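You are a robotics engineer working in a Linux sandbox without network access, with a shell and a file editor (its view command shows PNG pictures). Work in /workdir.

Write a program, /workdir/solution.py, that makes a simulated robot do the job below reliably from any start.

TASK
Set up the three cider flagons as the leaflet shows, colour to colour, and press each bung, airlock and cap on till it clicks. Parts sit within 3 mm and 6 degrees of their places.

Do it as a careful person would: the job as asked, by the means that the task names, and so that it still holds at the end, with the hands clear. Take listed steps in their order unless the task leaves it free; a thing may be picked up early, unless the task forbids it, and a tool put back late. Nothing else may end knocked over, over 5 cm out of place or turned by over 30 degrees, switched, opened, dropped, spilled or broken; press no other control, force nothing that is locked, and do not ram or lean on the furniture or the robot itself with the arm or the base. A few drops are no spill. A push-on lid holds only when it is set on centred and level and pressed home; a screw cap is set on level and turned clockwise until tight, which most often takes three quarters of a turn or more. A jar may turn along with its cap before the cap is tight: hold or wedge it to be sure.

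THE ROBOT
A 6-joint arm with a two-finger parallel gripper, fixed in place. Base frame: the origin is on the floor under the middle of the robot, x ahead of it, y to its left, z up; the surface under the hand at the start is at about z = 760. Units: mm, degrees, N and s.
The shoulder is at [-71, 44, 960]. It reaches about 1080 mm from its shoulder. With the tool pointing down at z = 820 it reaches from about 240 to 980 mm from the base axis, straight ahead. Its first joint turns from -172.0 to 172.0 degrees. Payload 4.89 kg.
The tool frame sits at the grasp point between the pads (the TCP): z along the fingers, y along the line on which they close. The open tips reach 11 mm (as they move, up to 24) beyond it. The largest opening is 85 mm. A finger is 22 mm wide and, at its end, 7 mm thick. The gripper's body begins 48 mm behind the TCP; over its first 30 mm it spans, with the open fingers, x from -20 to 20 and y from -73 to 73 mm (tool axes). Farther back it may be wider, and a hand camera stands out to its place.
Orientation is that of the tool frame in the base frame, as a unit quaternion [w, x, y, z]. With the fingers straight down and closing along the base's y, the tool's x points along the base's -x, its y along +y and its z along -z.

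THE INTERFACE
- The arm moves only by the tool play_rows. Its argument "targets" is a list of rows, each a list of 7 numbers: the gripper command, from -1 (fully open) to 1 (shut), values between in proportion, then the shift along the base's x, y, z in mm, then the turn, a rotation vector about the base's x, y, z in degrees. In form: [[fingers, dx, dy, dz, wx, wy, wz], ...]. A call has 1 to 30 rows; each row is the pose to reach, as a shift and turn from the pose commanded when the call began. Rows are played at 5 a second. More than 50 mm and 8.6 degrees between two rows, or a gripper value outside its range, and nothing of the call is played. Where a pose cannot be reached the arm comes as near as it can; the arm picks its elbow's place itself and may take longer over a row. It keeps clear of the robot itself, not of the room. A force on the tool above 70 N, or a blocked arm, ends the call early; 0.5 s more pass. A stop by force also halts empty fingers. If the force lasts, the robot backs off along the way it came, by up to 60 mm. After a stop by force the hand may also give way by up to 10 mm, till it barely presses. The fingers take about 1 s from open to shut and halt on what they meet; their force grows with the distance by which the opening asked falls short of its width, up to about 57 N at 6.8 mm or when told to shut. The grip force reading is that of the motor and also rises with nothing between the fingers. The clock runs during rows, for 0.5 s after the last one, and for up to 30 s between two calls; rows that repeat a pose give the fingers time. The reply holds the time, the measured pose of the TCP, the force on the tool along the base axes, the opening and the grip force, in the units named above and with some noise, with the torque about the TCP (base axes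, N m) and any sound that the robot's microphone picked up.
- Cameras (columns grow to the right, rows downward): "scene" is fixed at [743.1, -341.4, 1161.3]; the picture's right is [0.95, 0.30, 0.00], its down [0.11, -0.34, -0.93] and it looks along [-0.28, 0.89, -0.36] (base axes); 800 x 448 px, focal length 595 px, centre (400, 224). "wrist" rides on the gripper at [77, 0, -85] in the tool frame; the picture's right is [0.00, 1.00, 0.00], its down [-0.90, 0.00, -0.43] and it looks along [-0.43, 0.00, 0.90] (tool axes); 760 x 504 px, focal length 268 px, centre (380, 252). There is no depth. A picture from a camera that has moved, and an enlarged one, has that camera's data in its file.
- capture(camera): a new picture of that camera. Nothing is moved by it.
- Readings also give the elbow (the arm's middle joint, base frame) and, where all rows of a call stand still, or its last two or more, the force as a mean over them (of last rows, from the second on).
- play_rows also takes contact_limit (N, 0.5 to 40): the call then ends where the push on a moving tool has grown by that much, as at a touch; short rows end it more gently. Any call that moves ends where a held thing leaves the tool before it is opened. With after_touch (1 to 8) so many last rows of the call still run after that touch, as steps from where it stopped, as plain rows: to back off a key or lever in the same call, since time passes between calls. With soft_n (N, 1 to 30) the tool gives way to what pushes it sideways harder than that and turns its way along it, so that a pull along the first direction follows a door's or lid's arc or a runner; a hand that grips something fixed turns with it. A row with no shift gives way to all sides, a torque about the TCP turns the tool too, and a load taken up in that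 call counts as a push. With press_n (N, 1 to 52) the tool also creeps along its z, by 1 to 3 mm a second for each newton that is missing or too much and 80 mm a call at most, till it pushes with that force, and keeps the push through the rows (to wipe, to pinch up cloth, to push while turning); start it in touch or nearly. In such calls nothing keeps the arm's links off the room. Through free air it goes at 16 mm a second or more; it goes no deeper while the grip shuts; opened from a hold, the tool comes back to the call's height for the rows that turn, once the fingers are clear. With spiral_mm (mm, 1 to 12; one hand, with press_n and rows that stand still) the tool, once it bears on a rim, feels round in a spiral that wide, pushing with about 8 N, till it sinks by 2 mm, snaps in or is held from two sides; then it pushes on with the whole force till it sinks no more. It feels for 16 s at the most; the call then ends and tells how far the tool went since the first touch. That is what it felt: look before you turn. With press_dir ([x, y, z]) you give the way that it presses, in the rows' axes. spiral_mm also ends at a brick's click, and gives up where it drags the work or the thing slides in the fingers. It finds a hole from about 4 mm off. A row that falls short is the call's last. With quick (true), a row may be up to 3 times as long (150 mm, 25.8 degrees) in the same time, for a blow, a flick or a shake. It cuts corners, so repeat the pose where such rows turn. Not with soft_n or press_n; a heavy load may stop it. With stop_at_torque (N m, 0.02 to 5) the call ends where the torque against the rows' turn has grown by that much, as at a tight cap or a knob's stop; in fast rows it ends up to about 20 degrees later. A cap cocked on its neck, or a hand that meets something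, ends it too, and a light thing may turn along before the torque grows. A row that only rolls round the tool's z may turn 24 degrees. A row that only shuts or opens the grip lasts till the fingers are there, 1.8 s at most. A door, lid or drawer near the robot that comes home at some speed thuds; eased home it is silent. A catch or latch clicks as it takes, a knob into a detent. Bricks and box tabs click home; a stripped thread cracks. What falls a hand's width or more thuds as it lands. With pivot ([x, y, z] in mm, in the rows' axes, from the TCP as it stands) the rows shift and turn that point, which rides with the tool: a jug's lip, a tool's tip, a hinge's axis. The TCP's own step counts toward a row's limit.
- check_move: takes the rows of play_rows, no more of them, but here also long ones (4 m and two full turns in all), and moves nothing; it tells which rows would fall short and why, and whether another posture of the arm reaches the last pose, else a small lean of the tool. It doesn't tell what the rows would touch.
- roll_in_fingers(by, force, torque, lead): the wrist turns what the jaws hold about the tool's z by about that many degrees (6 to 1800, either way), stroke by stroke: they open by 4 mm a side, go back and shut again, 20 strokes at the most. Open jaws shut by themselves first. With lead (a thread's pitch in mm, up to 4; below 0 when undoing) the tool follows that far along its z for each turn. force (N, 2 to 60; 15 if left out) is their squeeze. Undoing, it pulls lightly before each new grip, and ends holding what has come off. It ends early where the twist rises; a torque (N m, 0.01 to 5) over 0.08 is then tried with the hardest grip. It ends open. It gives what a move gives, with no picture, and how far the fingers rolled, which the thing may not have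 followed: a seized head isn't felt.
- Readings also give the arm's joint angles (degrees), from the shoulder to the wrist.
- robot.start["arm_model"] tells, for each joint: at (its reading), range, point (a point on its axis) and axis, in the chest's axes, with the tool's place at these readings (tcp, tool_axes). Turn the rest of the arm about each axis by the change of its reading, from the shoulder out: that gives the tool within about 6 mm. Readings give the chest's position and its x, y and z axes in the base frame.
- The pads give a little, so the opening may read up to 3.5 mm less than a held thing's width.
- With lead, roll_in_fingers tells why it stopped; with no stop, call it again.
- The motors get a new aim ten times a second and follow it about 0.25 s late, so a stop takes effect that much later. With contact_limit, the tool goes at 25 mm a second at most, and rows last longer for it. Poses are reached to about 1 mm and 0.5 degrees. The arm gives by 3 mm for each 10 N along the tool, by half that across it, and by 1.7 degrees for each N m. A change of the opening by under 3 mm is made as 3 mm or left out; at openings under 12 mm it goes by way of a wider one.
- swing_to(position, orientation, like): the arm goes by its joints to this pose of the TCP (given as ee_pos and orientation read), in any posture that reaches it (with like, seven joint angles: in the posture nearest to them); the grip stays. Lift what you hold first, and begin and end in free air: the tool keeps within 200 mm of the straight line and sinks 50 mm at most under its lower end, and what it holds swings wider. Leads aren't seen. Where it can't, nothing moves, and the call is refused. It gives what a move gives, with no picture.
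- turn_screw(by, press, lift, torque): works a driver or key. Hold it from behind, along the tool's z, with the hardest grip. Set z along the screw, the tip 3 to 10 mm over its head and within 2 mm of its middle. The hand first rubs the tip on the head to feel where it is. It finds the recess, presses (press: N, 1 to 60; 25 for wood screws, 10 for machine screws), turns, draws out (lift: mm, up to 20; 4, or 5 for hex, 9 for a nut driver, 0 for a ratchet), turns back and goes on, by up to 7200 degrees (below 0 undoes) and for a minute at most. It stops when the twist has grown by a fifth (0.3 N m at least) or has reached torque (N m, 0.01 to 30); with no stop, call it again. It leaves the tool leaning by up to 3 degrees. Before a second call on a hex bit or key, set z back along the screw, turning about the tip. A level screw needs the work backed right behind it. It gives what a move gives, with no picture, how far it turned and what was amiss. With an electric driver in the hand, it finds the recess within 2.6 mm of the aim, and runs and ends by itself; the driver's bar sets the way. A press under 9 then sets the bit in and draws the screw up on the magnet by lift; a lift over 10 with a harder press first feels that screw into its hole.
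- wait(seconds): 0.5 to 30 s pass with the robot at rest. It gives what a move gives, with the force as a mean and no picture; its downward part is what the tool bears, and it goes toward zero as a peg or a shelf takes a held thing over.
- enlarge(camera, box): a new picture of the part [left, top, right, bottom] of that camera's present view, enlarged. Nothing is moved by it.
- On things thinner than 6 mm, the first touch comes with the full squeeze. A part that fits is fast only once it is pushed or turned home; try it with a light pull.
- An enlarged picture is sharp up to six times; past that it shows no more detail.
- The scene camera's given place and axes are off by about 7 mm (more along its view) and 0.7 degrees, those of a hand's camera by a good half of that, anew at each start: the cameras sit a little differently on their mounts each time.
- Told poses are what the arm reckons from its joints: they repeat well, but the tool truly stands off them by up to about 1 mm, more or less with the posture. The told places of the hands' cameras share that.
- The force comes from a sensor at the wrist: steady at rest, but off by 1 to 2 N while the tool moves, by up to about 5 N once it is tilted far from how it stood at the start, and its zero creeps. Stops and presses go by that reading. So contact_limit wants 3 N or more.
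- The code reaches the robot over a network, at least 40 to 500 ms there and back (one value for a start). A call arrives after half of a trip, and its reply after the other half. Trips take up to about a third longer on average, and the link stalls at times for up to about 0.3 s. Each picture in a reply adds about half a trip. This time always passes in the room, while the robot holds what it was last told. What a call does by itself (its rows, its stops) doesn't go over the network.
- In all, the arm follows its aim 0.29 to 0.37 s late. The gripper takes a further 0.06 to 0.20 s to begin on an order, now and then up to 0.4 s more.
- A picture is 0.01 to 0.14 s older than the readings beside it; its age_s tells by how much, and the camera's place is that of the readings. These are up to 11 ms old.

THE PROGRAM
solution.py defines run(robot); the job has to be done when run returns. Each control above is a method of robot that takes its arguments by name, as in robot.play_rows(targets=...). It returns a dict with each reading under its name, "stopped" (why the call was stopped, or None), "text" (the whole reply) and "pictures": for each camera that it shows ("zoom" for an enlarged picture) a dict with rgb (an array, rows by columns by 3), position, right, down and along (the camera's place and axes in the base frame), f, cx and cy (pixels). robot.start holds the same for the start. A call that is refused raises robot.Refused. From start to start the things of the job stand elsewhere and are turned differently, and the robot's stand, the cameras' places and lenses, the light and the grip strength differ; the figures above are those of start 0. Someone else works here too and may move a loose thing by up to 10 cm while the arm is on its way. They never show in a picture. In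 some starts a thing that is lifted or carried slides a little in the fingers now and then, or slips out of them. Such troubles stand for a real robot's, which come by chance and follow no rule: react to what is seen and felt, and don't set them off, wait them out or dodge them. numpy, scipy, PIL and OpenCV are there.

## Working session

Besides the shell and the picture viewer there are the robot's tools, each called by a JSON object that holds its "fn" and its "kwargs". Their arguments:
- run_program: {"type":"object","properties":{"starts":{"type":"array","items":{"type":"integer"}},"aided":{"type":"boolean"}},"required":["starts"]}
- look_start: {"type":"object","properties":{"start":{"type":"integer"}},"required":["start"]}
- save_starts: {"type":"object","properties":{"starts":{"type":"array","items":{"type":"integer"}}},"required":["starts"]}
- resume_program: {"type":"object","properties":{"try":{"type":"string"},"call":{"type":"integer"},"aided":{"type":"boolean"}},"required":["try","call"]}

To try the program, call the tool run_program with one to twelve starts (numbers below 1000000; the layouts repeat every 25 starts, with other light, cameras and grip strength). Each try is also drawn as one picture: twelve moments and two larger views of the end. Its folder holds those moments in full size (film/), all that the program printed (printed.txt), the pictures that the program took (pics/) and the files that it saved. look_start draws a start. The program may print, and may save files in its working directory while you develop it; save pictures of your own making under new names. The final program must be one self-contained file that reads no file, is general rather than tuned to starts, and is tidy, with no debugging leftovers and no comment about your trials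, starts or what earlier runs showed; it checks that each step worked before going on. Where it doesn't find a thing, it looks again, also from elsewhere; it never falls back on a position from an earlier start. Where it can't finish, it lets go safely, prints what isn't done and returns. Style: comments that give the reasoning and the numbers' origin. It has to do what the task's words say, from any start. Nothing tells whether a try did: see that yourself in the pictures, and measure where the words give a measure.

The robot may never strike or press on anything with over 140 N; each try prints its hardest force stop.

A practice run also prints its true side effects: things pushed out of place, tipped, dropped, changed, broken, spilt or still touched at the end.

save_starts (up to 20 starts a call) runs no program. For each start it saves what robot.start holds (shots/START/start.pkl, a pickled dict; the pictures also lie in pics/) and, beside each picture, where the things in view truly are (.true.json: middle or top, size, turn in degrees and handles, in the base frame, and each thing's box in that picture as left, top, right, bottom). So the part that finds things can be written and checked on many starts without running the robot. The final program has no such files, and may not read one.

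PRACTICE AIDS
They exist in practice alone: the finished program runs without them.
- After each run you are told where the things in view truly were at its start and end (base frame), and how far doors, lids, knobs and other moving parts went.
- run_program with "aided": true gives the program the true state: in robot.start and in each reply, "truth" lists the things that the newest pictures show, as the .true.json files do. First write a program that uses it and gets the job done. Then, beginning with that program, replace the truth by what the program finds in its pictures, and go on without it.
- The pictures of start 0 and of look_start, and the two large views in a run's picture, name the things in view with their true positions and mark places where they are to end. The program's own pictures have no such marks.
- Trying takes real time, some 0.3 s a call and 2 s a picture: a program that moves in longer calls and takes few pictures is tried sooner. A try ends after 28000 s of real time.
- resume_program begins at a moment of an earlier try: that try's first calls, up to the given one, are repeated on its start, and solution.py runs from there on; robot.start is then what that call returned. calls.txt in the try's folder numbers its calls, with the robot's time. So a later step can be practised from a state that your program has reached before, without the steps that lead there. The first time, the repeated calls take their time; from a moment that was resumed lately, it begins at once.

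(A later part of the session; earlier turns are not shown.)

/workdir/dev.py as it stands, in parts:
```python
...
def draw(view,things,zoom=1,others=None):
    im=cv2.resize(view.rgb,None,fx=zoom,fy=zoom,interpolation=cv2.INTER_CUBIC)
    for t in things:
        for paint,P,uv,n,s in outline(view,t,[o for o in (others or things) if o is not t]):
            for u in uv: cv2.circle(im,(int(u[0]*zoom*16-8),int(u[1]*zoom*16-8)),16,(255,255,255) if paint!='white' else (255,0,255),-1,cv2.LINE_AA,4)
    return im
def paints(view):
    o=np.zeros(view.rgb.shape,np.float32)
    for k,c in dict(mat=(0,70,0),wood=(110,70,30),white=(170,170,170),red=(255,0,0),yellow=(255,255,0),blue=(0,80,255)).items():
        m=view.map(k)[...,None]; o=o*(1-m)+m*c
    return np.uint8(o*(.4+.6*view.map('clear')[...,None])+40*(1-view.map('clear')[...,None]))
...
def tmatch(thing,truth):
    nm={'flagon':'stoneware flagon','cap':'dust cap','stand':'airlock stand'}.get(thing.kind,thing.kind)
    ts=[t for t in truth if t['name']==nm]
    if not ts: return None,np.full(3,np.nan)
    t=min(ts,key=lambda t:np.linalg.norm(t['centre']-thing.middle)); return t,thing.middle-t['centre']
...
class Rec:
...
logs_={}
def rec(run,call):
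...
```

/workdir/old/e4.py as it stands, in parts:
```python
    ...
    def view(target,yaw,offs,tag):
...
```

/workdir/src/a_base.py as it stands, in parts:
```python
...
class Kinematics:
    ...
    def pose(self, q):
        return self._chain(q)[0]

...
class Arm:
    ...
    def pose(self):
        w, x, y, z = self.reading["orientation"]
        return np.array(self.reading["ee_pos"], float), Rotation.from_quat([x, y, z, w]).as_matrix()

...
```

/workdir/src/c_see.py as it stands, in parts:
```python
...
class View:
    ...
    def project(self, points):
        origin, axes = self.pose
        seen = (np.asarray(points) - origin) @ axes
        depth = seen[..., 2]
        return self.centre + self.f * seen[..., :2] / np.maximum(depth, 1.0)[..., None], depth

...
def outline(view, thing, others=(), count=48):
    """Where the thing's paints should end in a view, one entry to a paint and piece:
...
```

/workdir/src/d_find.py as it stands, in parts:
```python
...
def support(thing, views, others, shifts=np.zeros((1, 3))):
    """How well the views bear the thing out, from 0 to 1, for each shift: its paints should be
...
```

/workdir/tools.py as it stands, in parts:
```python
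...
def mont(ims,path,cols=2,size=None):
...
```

```bash
cd /workdir; cat src/g_job.py src/z_debug.py; cat dev.py
```

```text
# ------------------------------------------------------------------------------------------
# The job
# ------------------------------------------------------------------------------------------

# By how much the opening asked falls short of the width. 4 mm give about 25 N, which holds the
# light parts without squashing rubber or thin plastic; the 6 N flagon gets the full grip.
SQUEEZE = {"flagon": 12.0, "bung": 4.5, "airlock": 5.0, "cap": 4.5}
# The push with which a part is set in, less than makes it slide in that grip, and how deep it
# then is at the least if it has found its way in.
SET_IN = {"flagon": (5.0, 9.0), "bung": (12.0, 2.0), "airlock": (7.0, 12.0), "cap": (10.0, 4.0)}
PRESS_GAP = 20               # the fingertips then bear on bung, cup and cap alike
HARDEST_PRESS = 58.0         # push fits take up to 45 N; the robot stops by itself at 70
TRIES = 7


class Job(Bench):
    def __init__(self, robot):
        super().__init__(robot)
        self.tries = Counter()
        self.parked = Counter()
        self.handy = {}              # (colour, kind): where a part was when it was found easy to fit
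        self.way_back = None         # where the held part came from

    # -- choosing the next step

    def work(self):
        self.find_furniture()
        while True:
            # A set goes no further than its first part that has been given up.
            wanted = [key for colour in COLOURS for key in takewhile(
                lambda key: self.tries[key] < TRIES,
                [(colour, kind) for kind in KINDS if (colour, kind) not in self.home])]
            if not wanted:
                return
            wanted.sort(key=lambda key: (KINDS.index(key[1]), self.tries[key] // 3))
            lost = [key for key in wanted if key not in self.loose]
            try:
                if lost:
                    self.tries.update(lost)
                    self.search(self.tries[lost[0]] - 1)
                elif awkward := [key for key in wanted if self.is_awkward(key)]:
                    key = min(awkward, key=lambda key: self.parked[key])
                    self.parked[key] += 1
                    self.park(key)
                else:
                    self.tries[wanted[0]] += 1
                    self.set_up(wanted[0])
            except Trouble as trouble:
                print(f"Trying again: {trouble}")
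                self.recover()

    def seat(self, colour, kind):
        """The pose of a part that is home."""
        tray = self.table.tray
        label = next(thing for thing in self.fixed if thing.colour == colour)
        well = tray.world([WELL_PITCH * round(tray.local(label.middle)[0] / WELL_PITCH), 0, 0])
        x, y, _ = self.stacks[colour].pose[0] if colour in self.stacks else well
        return np.array([x, y, self.table.level + SEATED[kind]]), turn(UP * self.front)

    def is_on_seat(self, part):
        off = part.pose[0] - self.seat(part.colour, part.kind)[0]
        return (np.hypot(*off[:2]) < 3 and angle_between(part.axis, UP) < 8
                and -4 < off[2] < MOUTH[part.kind] - SEATED[part.kind] - 1)

    def relief_at_turn_of(self, part):
        """The room as it will be when the part's turn has come, at its fullest."""
        rank = KINDS.index(part.kind)
        stacks = [Thing("flagon", colour, self.seat(colour, "flagon"), stack_shape(count))
                  for colour in COLOURS if (count := rank + (colour != part.colour))]
        later = [other for other in self.loose.values()
                 if other is not part and KINDS.index(other.kind) >= rank]
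        return self.table.relief(self.fixed + stacks + later)

    def plan_seating(self, part, relief, limit=30.0):
        def before_leaflet(tool):                      # its drawings have the parts' own colours
            return 0.7 * max(0.0, tool[1][:, 0] @ heading(self.front))
        return plan_transfer(self.kinematics, part, self.seat(part.colour, part.kind), relief, limit,
                             (None, before_leaflet))

    def is_awkward(self, key):
        """Whether a small part lies in a flagon's way, or will be hard to fit from where it lies."""
        part = self.loose[key]
        if (part.kind == "flagon" or self.parked[key] >= 5 or self.is_on_seat(part)
                or np.linalg.norm(self.handy.get(key, np.inf) - part.middle) < 5):
            return False
        points = part.world(np.vstack([piece.points for piece in part.pieces]))
        wells = [self.seat(colour, "flagon")[0] for colour in COLOURS if colour not in self.stacks]
        if any(np.hypot(*(points - well)[:, :2].T).min() < WELL_RADIUS + 7 for well in wells):
            return True
        # A grasp that costs under 11 has 2 mm or more to spare all round.
        if not self.plan_seating(part, self.relief_at_turn_of(part), 30.0 if self.parked[key] else 11.0):
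            return True
        self.handy[key] = part.middle
        return False

    # -- laying parts aside

    def free_spots(self, part):
        """Spots on the mat with room for the hand, the roomiest first."""
        plan, level = self.table.coarse, self.table.level
        stacks = [Thing("flagon", colour, self.seat(colour, "flagon"), stack_shape(4)) for colour in COLOURS]
        heights = self.table.relief(self.things(part) + stacks).grown[0][::plan.cell, ::plan.cell] - level
        low, tall = (plan.cell * ndimage.distance_transform_edt(heights < h) for h in (3, 60))
        points = plan.points(level)
        reach = np.hypot(*(points - self.kinematics.base)[..., :2].T).T
        worth = (np.minimum(low, 80) + 0.4 * np.minimum(tall, 170)
                 - 0.05 * np.linalg.norm(points - self.middle, axis=2)
                 - 0.3 * np.maximum(np.abs(reach - 600) - 180, 0))
        worth[low < part.size + 12] = -np.inf
        while worth.max() > -np.inf:
            spot = points[np.unravel_index(np.argmax(worth), worth.shape)]
            worth[np.linalg.norm(points - spot, axis=2) < 70] = -np.inf
            yield spot

    def plan_parking(self, part):
        """A pose on the mat from which the part is easy to fit, and the transfer to it, or None."""
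        # Airlocks only rest safely on their side, and a part on its head takes two quarter turns.
        lying = part.kind == "airlock" or angle_between(part.axis, UP) > 125
        axes = [heading(a) for a in range(0, 360, 45)] if lying else [UP]
        relief, later = self.table.relief(self.things(part)), self.relief_at_turn_of(part)
        best, least = None, 45.0
        for spot in islice(self.free_spots(part), 4):
            for axis in axes:
                point = spot + (RADIUS[part.kind] * UP - LENGTH[part.kind] / 2 * axis) * lying
                goal = point, axes_about(axis)
                onward = self.plan_seating(part.at(goal), later, min(least, 16.0))
                there = onward and plan_transfer(self.kinematics, part, goal, relief,
                                                 min(least - onward.cost - 0.5, 30.0))
                if there:
                    best, least = (goal, there), there.cost + onward.cost
            if best:
                break
        return best

    def park(self, key):
        """Lays a part on a free spot; where the fingers have no room for that, its nearest neighbour."""
        part = self.inspect(key)
        plan = self.plan_parking(part)
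        if not plan:
            near = {other: np.linalg.norm(self.loose[other].middle - part.middle) - self.loose[other].size
                    for other in self.loose if other != key}
            for other in sorted((other for other in near if near[other] < 100), key=near.get):
                if self.plan_parking(self.loose[other]):
                    part = self.inspect(other)
                    plan = self.plan_parking(part)
                    break
        if not plan:
            raise Trouble(f"there is no room to take hold of the {part}")
        goal, transfer = plan
        self.take(part, transfer)
        self.lay_down(goal, transfer.leave, transfer.leave_opening)

    # -- handling

    def take(self, part, transfer):
        arm, kind = self.arm, part.kind
        arm.open_to(transfer.take_opening)
        self.go(backed_off(transfer.take, BACK_OFF))
        # A last look, for the part may have been moved while the arm was on its way.
        view, others = self.look(part), self.things(part)
        seen = part.at(part.pose)
        seen.freedom = np.minimum(part.freedom, [2.0, 2.0, 0.5, 1.0, 1.0, 2.0])
        fit([seen], [view], others, reaches=(4, 2.5, 1.5))
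        if support(seen, [view], others)[0] < 0.3 or np.linalg.norm(seen.middle - part.middle) > 3:
            raise Trouble(f"the {part} is no longer where it was seen")
        tool = compose(seen.pose, compose(inverse(part.pose), transfer.take))
        self.move([backed_off(tool, BACK_OFF)], rest=1)
        miss = backed_off(tool, BACK_OFF)[0] - arm.pose[0]
        stop = arm.follow([shifted(tool, miss)], step=4.0, contact_limit=5.0)
        if stop and np.linalg.norm(arm.pose[0] - tool[0]) > 2.5:
            arm.follow([backed_off(arm.aim, BACK_OFF)])
            raise Trouble(f"the fingers met something on their way to the {part}")
        arm.open_to(transfer.width - SQUEEZE[kind])
        if not self.grips() or arm.gap > transfer.width + 3:
            gap = arm.gap
            arm.open_to(transfer.take_opening)
            arm.follow([backed_off(arm.aim, BACK_OFF)])
            raise Trouble(f"the fingers shut to {gap:.0f} mm on the {part}")
        # The flat pads bring the part's axis, or its middle if taken end to end, midway between them.
        point, axes = compose(inverse(arm.pose), seen.pose)
        if abs(axes[1, 2]) < 0.5:
            squared = shortest_turn(axes[:, 2], unit(axes[:, 2] * [1, 0, 1])) @ axes
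            pinch = UP * np.mean(GRIPPED[kind][:2])
            point, axes = (point + axes @ pinch) * [1, 0, 1] - squared @ pinch, squared
        self.held = self.loose.pop((part.colour, kind)).at((point, axes))
        self.way_back = seen.pose, tool, transfer.take_opening
        self.move([shifted(arm.aim, 12 * UP)], step=4.0)
        self.move([shifted(arm.aim, (HOVER - 12) * UP)], step=15.0, rest=2)
        self.look_at_held()

    def grips(self):
        return self.arm.gap > self.arm.opening + 1.2

    def look_at_held(self):
        """Measures how the part sits in the fingers, where it may have slid or swivelled."""
        if not self.grips():
            raise Trouble(f"the {self.held} has slipped out of the fingers")
        part = self.held.at(compose(self.arm.pose, self.held.pose))
        view = self.look(part)
        part.pose, part.freedom = compose(view.hand.pose, self.held.pose), IN_FINGERS
        fit([part], [view], self.things(), reaches=(6, 4, 2.5, 1.5, 1.5), axes=view.hand.pose[1])
        self.held.pose = compose(inverse(view.hand.pose), part.pose)
        return view

    def tool_for(self, goal, planned):
        """The tool's pose near the planned one that puts the held part's axis on the goal's."""
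        axes = shortest_turn(planned[1] @ self.held.axis, goal[1][:, 2]) @ planned[1]
        return goal[0] - axes @ self.held.pose[0], axes

    def lower(self, tool, above, push):
        """Takes the tool to so far above a pose and lowers it till it bears with that push.
        Returns how far above the pose it has come to rest."""
        over = shifted(tool, above * UP)
        self.move([shifted(tool, HOVER * UP), over], step=15.0, rest=2)
        self.arm.home_in(over)
        # The arm gives by 0.5 mm for each newton; 6 mm more allow for a part that has slid.
        self.arm.follow([shifted(self.arm.aim, -(above + 0.5 * push + 6) * UP)], step=2.0, contact_limit=push)
        if not self.grips():
            raise Trouble(f"the {self.held} has slipped out of the fingers")
        return self.arm.pose[0][2] - tool[0][2]

    def let_go(self, opening):
        part = self.held.at(compose(self.arm.pose, self.held.pose))
        self.arm.open_to(opening)
        self.held, self.loose[part.colour, part.kind] = None, part
        part.freedom = LOOSE
        self.move([backed_off(self.arm.aim, BACK_OFF)], step=10.0)

    def lay_down(self, goal, planned, opening):
        self.go(shifted(self.tool_for(goal, planned), HOVER * UP))
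        self.look_at_held()
        self.lower(self.tool_for(goal, planned), 10.0, 4.0)
        self.let_go(opening)

    def recover(self):
        """Puts a part that is still held back where it was, and frees the hand."""
        if self.held and self.grips():
            try:
                self.lay_down(*self.way_back)
            except Trouble:
                if self.held:
                    self.arm.follow([shifted(self.arm.aim, -400 * UP)], step=4.0, contact_limit=4.0)
                    self.let_go(self.arm.gap + 12)
        self.held = None

    # -- fitting

    def set_up(self, key):
        colour, kind = key
        part = self.inspect(key)
        if kind == "flagon":
            # The label has to face the front within 6 degrees; half of that is left for error.
            if self.is_on_seat(part) and abs(wrap(heading_of(part.pose[1][:, 0]) - self.front)) <= 3:
                self.stacks[colour] = self.loose.pop(key)
                self.home.add(key)
            else:
                self.set_in(part)
            return
        if not self.is_on_seat(part):
            self.set_in(part)
        self.press(key)

    def set_in(self, part):
        colour, kind = part.colour, part.kind
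        transfer = self.plan_seating(part, self.table.relief(self.things(part)))
        if not transfer:
            self.handy.pop((colour, kind), None)
            raise Trouble(f"no grasp brings the {part} to its place")
        self.take(part, transfer)
        push, sure = SET_IN[kind]
        depth = MOUTH[kind] - SEATED[kind]
        self.go(shifted(self.tool_for(self.seat(colour, kind), transfer.leave), HOVER * UP))
        for attempt in range(3):
            view = self.look_at_held()
            tool = self.tool_for(self.seat(colour, kind), transfer.leave)
            if self.lower(tool, depth + 6, push) < depth - sure:
                return self.let_go(transfer.leave_opening)
            self.move([shifted(tool, HOVER * UP)], step=15.0, rest=2)
        raise Trouble(f"the {part} does not find its way in")

    def press(self, key):
        """Presses a part that sits on its seat straight down with the fingertips till it clicks.
        In the grip it would slide before that."""
        (colour, kind), arm = key, self.arm
        part = self.loose[key]
        top = self.seat(colour, kind)[0] + UP * (LENGTH[kind] + tip_reach(PRESS_GAP))
        play = MOUTH[kind] - SEATED[kind]
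        relief, now = self.table.relief(self.things()), self.kinematics.joints(arm.aim, slack=20)

        def cost(pose):
            joints = self.kinematics.joints(pose)
            return np.inf if joints is None else np.abs(joints - now).max() / 180 + tightness(
                self.kinematics, relief, [(shifted(pose, UP * (play + 4)), PRESS_GAP)])

        tool = min(((top, tool_down(yaw)) for yaw in range(0, 360, 15)), key=cost)
        self.move([shifted(arm.aim, UP * max(0.0, top[2] + play + 20 - arm.aim[0][2]))])
        arm.open_to(PRESS_GAP)
        self.go(shifted(tool, UP * (play + 10)))
        arm.home_in(shifted(tool, UP * (play + 10)))
        arm.heard.clear()
        free = arm.force[2]
        arm.follow([shifted(arm.aim, -UP * (play + 14))], step=2.0, contact_limit=4.0)
        proud = arm.pose[0][2] - top[2]
        if -2.5 < proud < play:
            while not arm.heard and arm.force[2] - free < HARDEST_PRESS and arm.pose[0][2] > top[2] - 8:
                if arm.follow([shifted(arm.aim, -2.5 * UP)], step=1.25, rest=1):
                    break
        clicked = any("snap" in sound or "click" in sound for sound in arm.heard)
        self.move([shifted(tool, UP * (play + 25))], step=8.0)
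        if not clicked:
            raise Trouble(f"the {part} has not clicked; its top was met {proud:.0f} mm above its place")
        del self.loose[key]
        self.home.add(key)
        self.stacks[colour] = Thing("flagon", colour, self.stacks[colour].pose,
                                    stack_shape(KINDS.index(kind) + 1))
        self.inspect_stack(colour)

    def withdraw(self):
        """Lifts the empty hand over the leaflet's height, clear of everything."""
        point, axes = self.arm.aim
        self.arm.follow([(np.array([*point[:2], max(point[2], TABLE_GUESS + 330)]), axes)], rest=2)


def run(robot):
    job = Job(robot)
    try:
        job.work()
    except (Trouble, robot.Refused) as trouble:
        print(f"Stopped: {trouble}")
        job.recover()
    job.withdraw()
    undone = [f"{colour} {kind}" for kind in KINDS for colour in COLOURS if (colour, kind) not in job.home]
    print(f"Not in place: {', '.join(undone)}." if undone else "All three flagons are set up.")


# ---- development only
import pickle, time, traceback, os
np.set_printoptions(precision=1, suppress=True, linewidth=200, legacy='1.25')
LOG = []; TRUTH = {'now': []}; CALL = [0]; VERBOSE = True
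class Spy:
    def __init__(s, r): s._r = r; s.start = r.start; s.Refused = r.Refused
    def __getattr__(s, n):
        f = getattr(s._r, n)
        def g(**kw):
            out = f(**kw); CALL[0] += 1
            if out.get('pictures') and 'truth' in out: TRUTH['now'] = out['truth']
            TRUTH['clock'] = out.get('clock', 0)
            extra = [l for l in out['text'].splitlines() if l.startswith('heard')]
            if n == 'play_rows' and (extra or out['stopped'] and 'as much as was asked' not in out['stopped']):
                say('   !', extra, (out['stopped'] or '')[:150], 'F', out['force'])
            return out
        return g
def say(*a): print('%d t%.0f' % (CALL[0], TRUTH.get('clock', 0)), *a, flush=True)
def err(thing):
    nm = {'flagon': 'stoneware flagon', 'cap': 'dust cap', 'stand': 'airlock stand'}.get(thing.kind, thing.kind)
    if thing.kind == 'flagon': thing = Thing('flagon', thing.colour, thing.pose)
    ts = [t for t in TRUTH['now'] if t['name'] == nm]
    if not ts: return ''
    t = min(ts, key=lambda t: np.linalg.norm(t['centre'] - thing.middle))
    s = 'err %s tilt %.0f/%d' % (thing.middle - t['centre'], angle_between(thing.axis, UP), t['tilt'])
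    if thing.kind == 'flagon': s += ' label %.0f' % wrap(heading_of(thing.pose[1][:, 0]) - t['yaw'] + 90)
    return s
def dump(t): return None if t is None else (t.kind, t.colour, t.pose, len(t.pieces), t.freedom)
def hook(name, after=None, before=None):
    f = getattr(Job, name)
    def g(self, *a, **k):
        if before: before(self, *a)
        r = f(self, *a, **k)
        if after: after(self, r, *a)
        return r
    setattr(Job, name, g)
def logview(j, v, about=None):
    LOG.append(dict(call=CALL[0], zoom=about is not None, told=v.told, f=v.f, centre=v.centre, hand=v.hand.pose, gap=j.arm.gap, mount=j.camera.mount.copy(), mat=j.camera.mat,
                    about=dump(about), things=[dump(t) for t in j.things()], held=dump(j.held), truth=TRUTH['now']))
hook('look', logview)
hook('find_furniture', lambda j, r: say('survey: level %.1f' % j.table.level, 'mount', j.camera.mount.round(2).tolist(), 'missing', j.missing(), 'cpu %.0f' % time.process_time()))
hook('search', lambda j, r, a: say('search', a, 'missing', j.missing()))
hook('inspect', lambda j, r, k: say('inspect', r, 'at', j.table.tray.local(r.middle), err(r), 'free' if r.freedom is LOOSE else ''))
hook('inspect_stack', lambda j, r, c: say('  stack', c, '%.2f' % r, err(j.stacks[c]), j.table.tray.local(j.stacks[c].pose[0])))
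hook('park', before=lambda j, k: say('PARK', k))
hook('take', before=lambda j, p, t: say('  take cost %.1f lean %.0f/%.0f open %d/%d' % (t.cost, angle_between(t.take[1][:, 2], -UP), angle_between(t.leave[1][:, 2], -UP), t.take_opening, t.leave_opening)))
def b_held(j): j._h = j.held.at(j.held.pose)
hook('look_at_held', lambda j, v: say('  held gap %.1f/%.0fN' % (j.arm.gap, j.arm.reading['gripper_force']), 'moved', j.held.middle - j._h.middle, rotvec(j.held.pose[1] @ j._h.pose[1].T), err(j.held.at(compose(v.hand.pose, j.held.pose)))), b_held)
hook('lower', lambda j, r, tool, *a: say('  lowered to %.1f' % r, 'xy', (j.arm.pose[0] - tool[0])[:2], 'F', j.arm.force))
hook('press', lambda j, r, k: say('  pressed', k))
_fit, _support, _read = fit, support, read_label
def read_label(*a):
    r = _read(*a); say('  label %.2f' % r, a[0].colour, err(a[0])); return r
_run = run
def run(robot):
    try: _run(Spy(robot))
    except Exception: traceback.print_exc(); print(traceback.format_exc())
    pickle.dump(LOG, open('log.pkl', 'wb')); say('end cpu %.0f' % time.process_time())
import glob,time,pickle,sys
for f in sorted(glob.glob('/workdir/src/[a-h]_*.py')): exec(compile(open(f).read(),f,'exec'))
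from tools import mont,sv,load
np.set_printoptions(precision=2,suppress=True,linewidth=220)
def mkview(p,cam):
    return View(p,cam,Thing('hand',None,(p['tcp'],p['R']),hand_shape(round(min(p['gap'],85)))) if p['cam']!='scene' else None)
def survey(i):
    log,truth=sv(i); cam=Camera(); ps=[p for p in log if p['cam']=='wrist']
    cam.learn_mat([p['rgb'] for p in ps]); return [mkview(p,cam) for p in ps],truth,log
def draw(view,things,zoom=1,others=None):
    im=cv2.resize(view.rgb,None,fx=zoom,fy=zoom,interpolation=cv2.INTER_CUBIC)
    for t in things:
        for paint,P,uv,n,s in outline(view,t,[o for o in (others or things) if o is not t]):
            for u in uv: cv2.circle(im,(int(u[0]*zoom*16-8),int(u[1]*zoom*16-8)),16,(255,255,255) if paint!='white' else (255,0,255),-1,cv2.LINE_AA,4)
    return im
def paints(view):
    o=np.zeros(view.rgb.shape,np.float32)
    for k,c in dict(mat=(0,70,0),wood=(110,70,30),white=(170,170,170),red=(255,0,0),yellow=(255,255,0),blue=(0,80,255)).items():
        m=view.map(k)[...,None]; o=o*(1-m)+m*c
    return np.uint8(o*(.4+.6*view.map('clear')[...,None])+40*(1-view.map('clear')[...,None]))
DEBUG=[0]
def tmatch(thing,truth):
    nm={'flagon':'stoneware flagon','cap':'dust cap','stand':'airlock stand'}.get(thing.kind,thing.kind)
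    ts=[t for t in truth if t['name']==nm]
    if not ts: return None,np.full(3,np.nan)
    t=min(ts,key=lambda t:np.linalg.norm(t['centre']-thing.middle)); return t,thing.middle-t['centre']
def found(i):
    vs,truth,log=survey(i); m,ts=pickle.load(open('/workdir/found.pkl','rb'))[i]; vs[0].camera.mount[:]=m
    return vs,truth,[Thing(*t) for t in ts]
def crop(view,thing,things,half=45,zoom=4,paint=False):
    uv=view.project(thing.middle)[0]; u,v=np.int32(uv)
    im=draw(view,[thing],zoom,things) if not paint else cv2.resize(paints(view),None,fx=zoom,fy=zoom,interpolation=cv2.INTER_CUBIC)
    return cv2.warpAffine(im,np.float32([[1,0,(half-u)*zoom],[0,1,(half-v)*zoom]]),(2*half*zoom,2*half*zoom))
from PIL import Image
def undump(d):
    if d is None: return None
    k,c,pose,n,fr=d; t=Thing(k,c,pose,stack_shape({5:2,8:3,9:4}[n]) if k=='flagon' and n>3 else None); t.freedom=fr; return t
class Rec:
    def __init__(s,run,e):
        s.e=e; s.call=e['call']; cam=Camera(); cam.mount=e['mount'].copy(); cam.mat=e['mat']
        rgb=np.array(Image.open(sorted([f for f in glob.glob(f'/workdir/runs/{run}/pics/*.png') if '/000_' not in f],key=lambda f:int(f.split('/')[-1].split('_')[0]))[e['n']-len(logs_[run])]).convert('RGB'))
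        s.view=View(dict(rgb=rgb,position=e['told'][0],right=e['told'][1][:,0],down=e['told'][1][:,1],along=e['told'][1][:,2],f=e['f'],cx=e['centre'][0],cy=e['centre'][1]),cam,Thing('hand',None,e['hand'],hand_shape(round(min(e['gap'],85)))))
        s.things=[undump(d) for d in e['things']]; s.about=undump(e['about']); s.held=undump(e['held']); s.truth=e['truth']
        s.others=[t for t in s.things if not(s.about and t.kind==s.about.kind and t.colour==s.about.colour)]
logs_={}
def rec(run,call):
    if run not in logs_: logs_[run]=[dict(e,n=n) for n,e in enumerate(load(run))]
    return Rec(run,[e for e in logs_[run] if e['call']>=call][0])
def show(run,calls,cols=3,size=.6,path='v/a.png'):
    ims=[]
    for c in calls:
        r=rec(run,c); im=draw(r.view,[r.about] if r.about else r.things,1,r.others if r.about else None)
        cv2.putText(im,str(r.call),(5,25),0,.8,(255,255,255),2); ims.append(im)
    mont(ims,path,cols,size)
```

```bash
cd /workdir; cat tools.py; ls runs | tail -30; ls runs/011_start3; cat t6.py
```

```text
import pickle,numpy as np,cv2
from PIL import Image
def mont(ims,path,cols=2,size=None):
    ims=[np.asarray(i) for i in ims]
    if size: ims=[cv2.resize(i,(int(i.shape[1]*size),int(i.shape[0]*size)),interpolation=cv2.INTER_AREA if size<1 else cv2.INTER_CUBIC) for i in ims]
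    H=max(i.shape[0] for i in ims); W=max(i.shape[1] for i in ims)
    rows=(len(ims)+cols-1)//cols
    o=np.zeros((rows*H,cols*W,3),np.uint8)
    for k,i in enumerate(ims):
        if i.ndim==2: i=np.dstack([i]*3)
        o[k//cols*H:k//cols*H+i.shape[0],k%cols*W:k%cols*W+i.shape[1]]=i
    Image.fromarray(o).save(path)
def load(run): return pickle.load(open(f'/workdir/runs/{run}/log.pkl','rb'))
def proj(p,P):
    A=np.array([p['right'],p['down'],p['along']]); v=(np.asarray(P,float)-p['position'])@A.T
    return np.stack([p['cx']+p['f']*v[...,0]/v[...,2],p['cy']+p['f']*v[...,1]/v[...,2]],-1)
def backz(p,uv,z):
    A=np.array([p['right'],p['down'],p['along']]); d=np.array([(uv[0]-p['cx'])/p['f'],(uv[1]-p['cy'])/p['f'],1])@A
    o=p['position']; return (o+d*(z-o[2])/d[2])
def sv(i):
    d=f'/workdir/runs/{"008" if i<12 and i!=5 else "009" if 12<=i<24 else "010"}_start{i}'
    return pickle.load(open(d+'/log.pkl','rb')),pickle.load(open(d+'/truth.pkl','rb'))
008_start0
008_start1
008_start10
008_start11
008_start2
008_start3
008_start4
008_start5
008_start6
008_start7
008_start8
008_start9
009_start12
009_start13
009_start14
009_start15
009_start16
009_start17
009_start18
009_start19
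009_start20
009_start21
009_start22
009_start23
010_start24
010_start5
011_start3
012_start3
013_start3
014_start3
calls.txt
film
film.png
log.pkl
pics
printed.txt
solution.py
from dev import *
run='011_start3'; rec(run,1); L=logs_[run]
for i,e in enumerate(L[:-3]):
    if not e['zoom'] and L[i+1]['zoom'] and not L[i+2]['zoom'] and L[i+3]['zoom'] and e['held'] is None:
        a,b=Rec(run,L[i+1]),Rec(run,L[i+3]); vs=[a.view,b.view]; out=[]
        for fr in (STANDING,LOOSE):
            p=a.about.at(a.about.pose); p.freedom=fr
            if fr is STANDING: p.pose=(p.pose[0],shortest_turn(p.axis,UP)@p.pose[1])
            m=fit([p],vs,a.others,reaches=(8,5,3,2))[0]; t,er=tmatch(p,b.truth)
            out.append('m %.2f s %.2f tilt %2.0f err %s'%(m,support(p,vs,a.others)[0],angle_between(p.axis,UP),er.round(1)))
        print(a.call,p,t['tilt'],' | '.join(out))
```

View /workdir/start0/pics/000_scene.png

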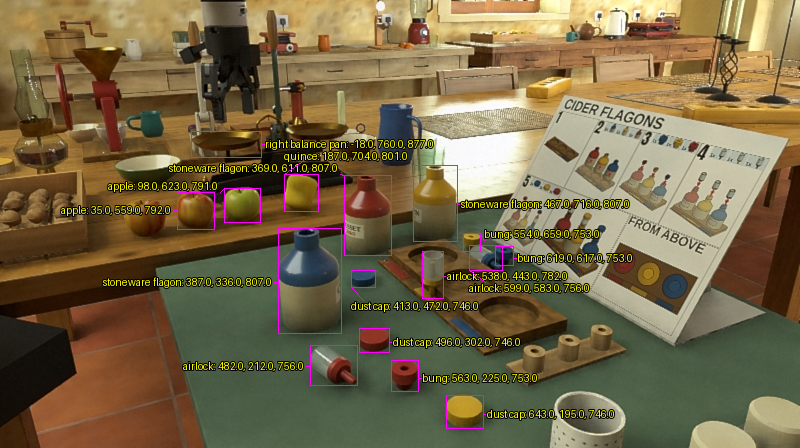

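```bash
cd /workdir; grep -n -B2 -A3 "no longer" runs/011_start3/printed.txt | cut -c1-170 | head -60; cat > t7.py <<'E'
from dev import *
run=sys.argv[1]; rec(run,1); L=logs_[run]
shifts = np.array(list(product((-3, 0, 3), (-3, 0, 3), (0,))), float)
for i,e in enumerate(L[:-3]):
    if not e['zoom'] and L[i+1]['zoom'] and not L[i+2]['zoom'] and L[i+3]['zoom'] and e['held'] is None:
        a,b=Rec(run,L[i]),Rec(run,L[i+2]); vs=[a.view,b.view]; out=[]
        for p in a.things:
            if p.kind not in KINDS or len(p.pieces)>3: continue
            o=[t for t in a.things if t is not p]
            shown=sum(len(en[1]) for v in vs for en in outline(v,p,o) if en[0]==p.colour)
            s=support(p,vs,o,shifts).max()
            if shown>=20 and s<0.4: out.append('%s n%d s%.2f e%s'%(p,shown,s,tmatch(p,b.truth)[1].round(0)))
        if out: print(a.call,out)
E
python t7.py 011_start3
```

```text
37-156 t0 inspect yellow flagon at [-6.7 -7.5 73.5] err [-4.5  1.4 -6.8] tilt 0/12 label 12 
38-156 t0   take cost 0.0 lean 0/0 open 52/52
39:Trying again: the yellow flagon is no longer where it was seen
40-169 t0   label 1.00 blue err [-0.7  1.1  0.2] tilt 0/0 label -0
41-169 t0 inspect blue flagon at [-229.8 -235.8   67.5] err [-0.7  1.1  0.2] tilt 0/0 label -0 
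42-169 t0   take cost 0.0 lean 0/0 open 52/52
--
90-Trying again: no grasp brings the blue bung to its place
91-413 t0 PARK ('blue', 'bung')
92:Trying again: the yellow cap is no longer where it was seen
93-419 t0 PARK ('blue', 'bung')
94-425 t0 inspect blue bung at [109.   -0.4 131. ] err [ 14.3  62.4 -87.4] tilt 12/152 free
95-433 t0   label 0.72 yellow err [-2.3  1.2 -5.8] tilt 0/10 label 7
--
101-450 t892   lowered to 1.6 xy [0.3 0.9] F [-0.8  0.8 -5.5]
102-452 t896 PARK ('blue', 'bung')
103:Trying again: the yellow airlock is no longer where it was seen
104-458 t0 PARK ('blue', 'bung')
105-464 t0 inspect blue bung at [109.1  -0.7 131.1] err [-17.9 188.2 117.8] tilt 14/0 free
106-Trying again: there is no room to take hold of the blue bung
65 ['blue airlock n27 s0.36 e[-0.  1. -1.]']
148 ['blue flagon n31 s0.38 e[-1.  2.  0.]', 'yellow flagon n124 s0.33 e[5. 3. 3.]']
162 ['blue airlock n21 s0.38 e[-1.  1. -1.]']
281 ['blue flagon n54 s0.38 e[-0.  1.  0.]']
295 ['blue flagon n55 s0.39 e[-0.  1.  0.]']
310 ['yellow flagon n29 s0.35 e[-1. -0. -6.]']
362 ['blue bung n52 s0.36 e[ 5. -1. -3.]']
409 ['blue bung n45 s0.16 e[ 15.  62. -88.]']
412 ['yellow cap n44 s0.00 e[1. 0. 0.]', 'blue bung n46 s0.21 e[ 16.  61. -78.]']
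415 ['yellow cap n25 s0.00 e[1. 0. 0.]']
454 ['yellow airlock n23 s0.07 e[13.  8. -0.]']
457 ['yellow airlock n46 s0.08 e[13.  8. -0.]']
463 ['blue airlock n98 s0.39 e[ 3.  4. -1.]', 'yellow flagon n34 s0.32 e[-3. -6.  2.]']
502 ['blue flagon n55 s0.39 e[-0.  1.  0.]']
```

```bash
cd /workdir; cat > t8.py <<'E'
from dev import *
run='011_start3'; ims=[]
for c,name in ((412,'yellow cap'),(457,'yellow airlock')):
    r=rec(run,c); p=[t for t in r.things if str(t)==name]
    print(r.call,r.view.project(p[0].middle), r.view.pose[0]-p[0].middle)
    ims+= [draw(r.view,p,1,r.things), paints(r.view)]
mont(ims,'v/a.png',2,.8)
E
python t8.py
```

```text
412 (array([357.4 , 311.64]), array(421.64)) [-259.41  148.39  313.99]
457 (array([175.26, 340.25]), array(305.99)) [ 254.15 -105.8   287.78]
```

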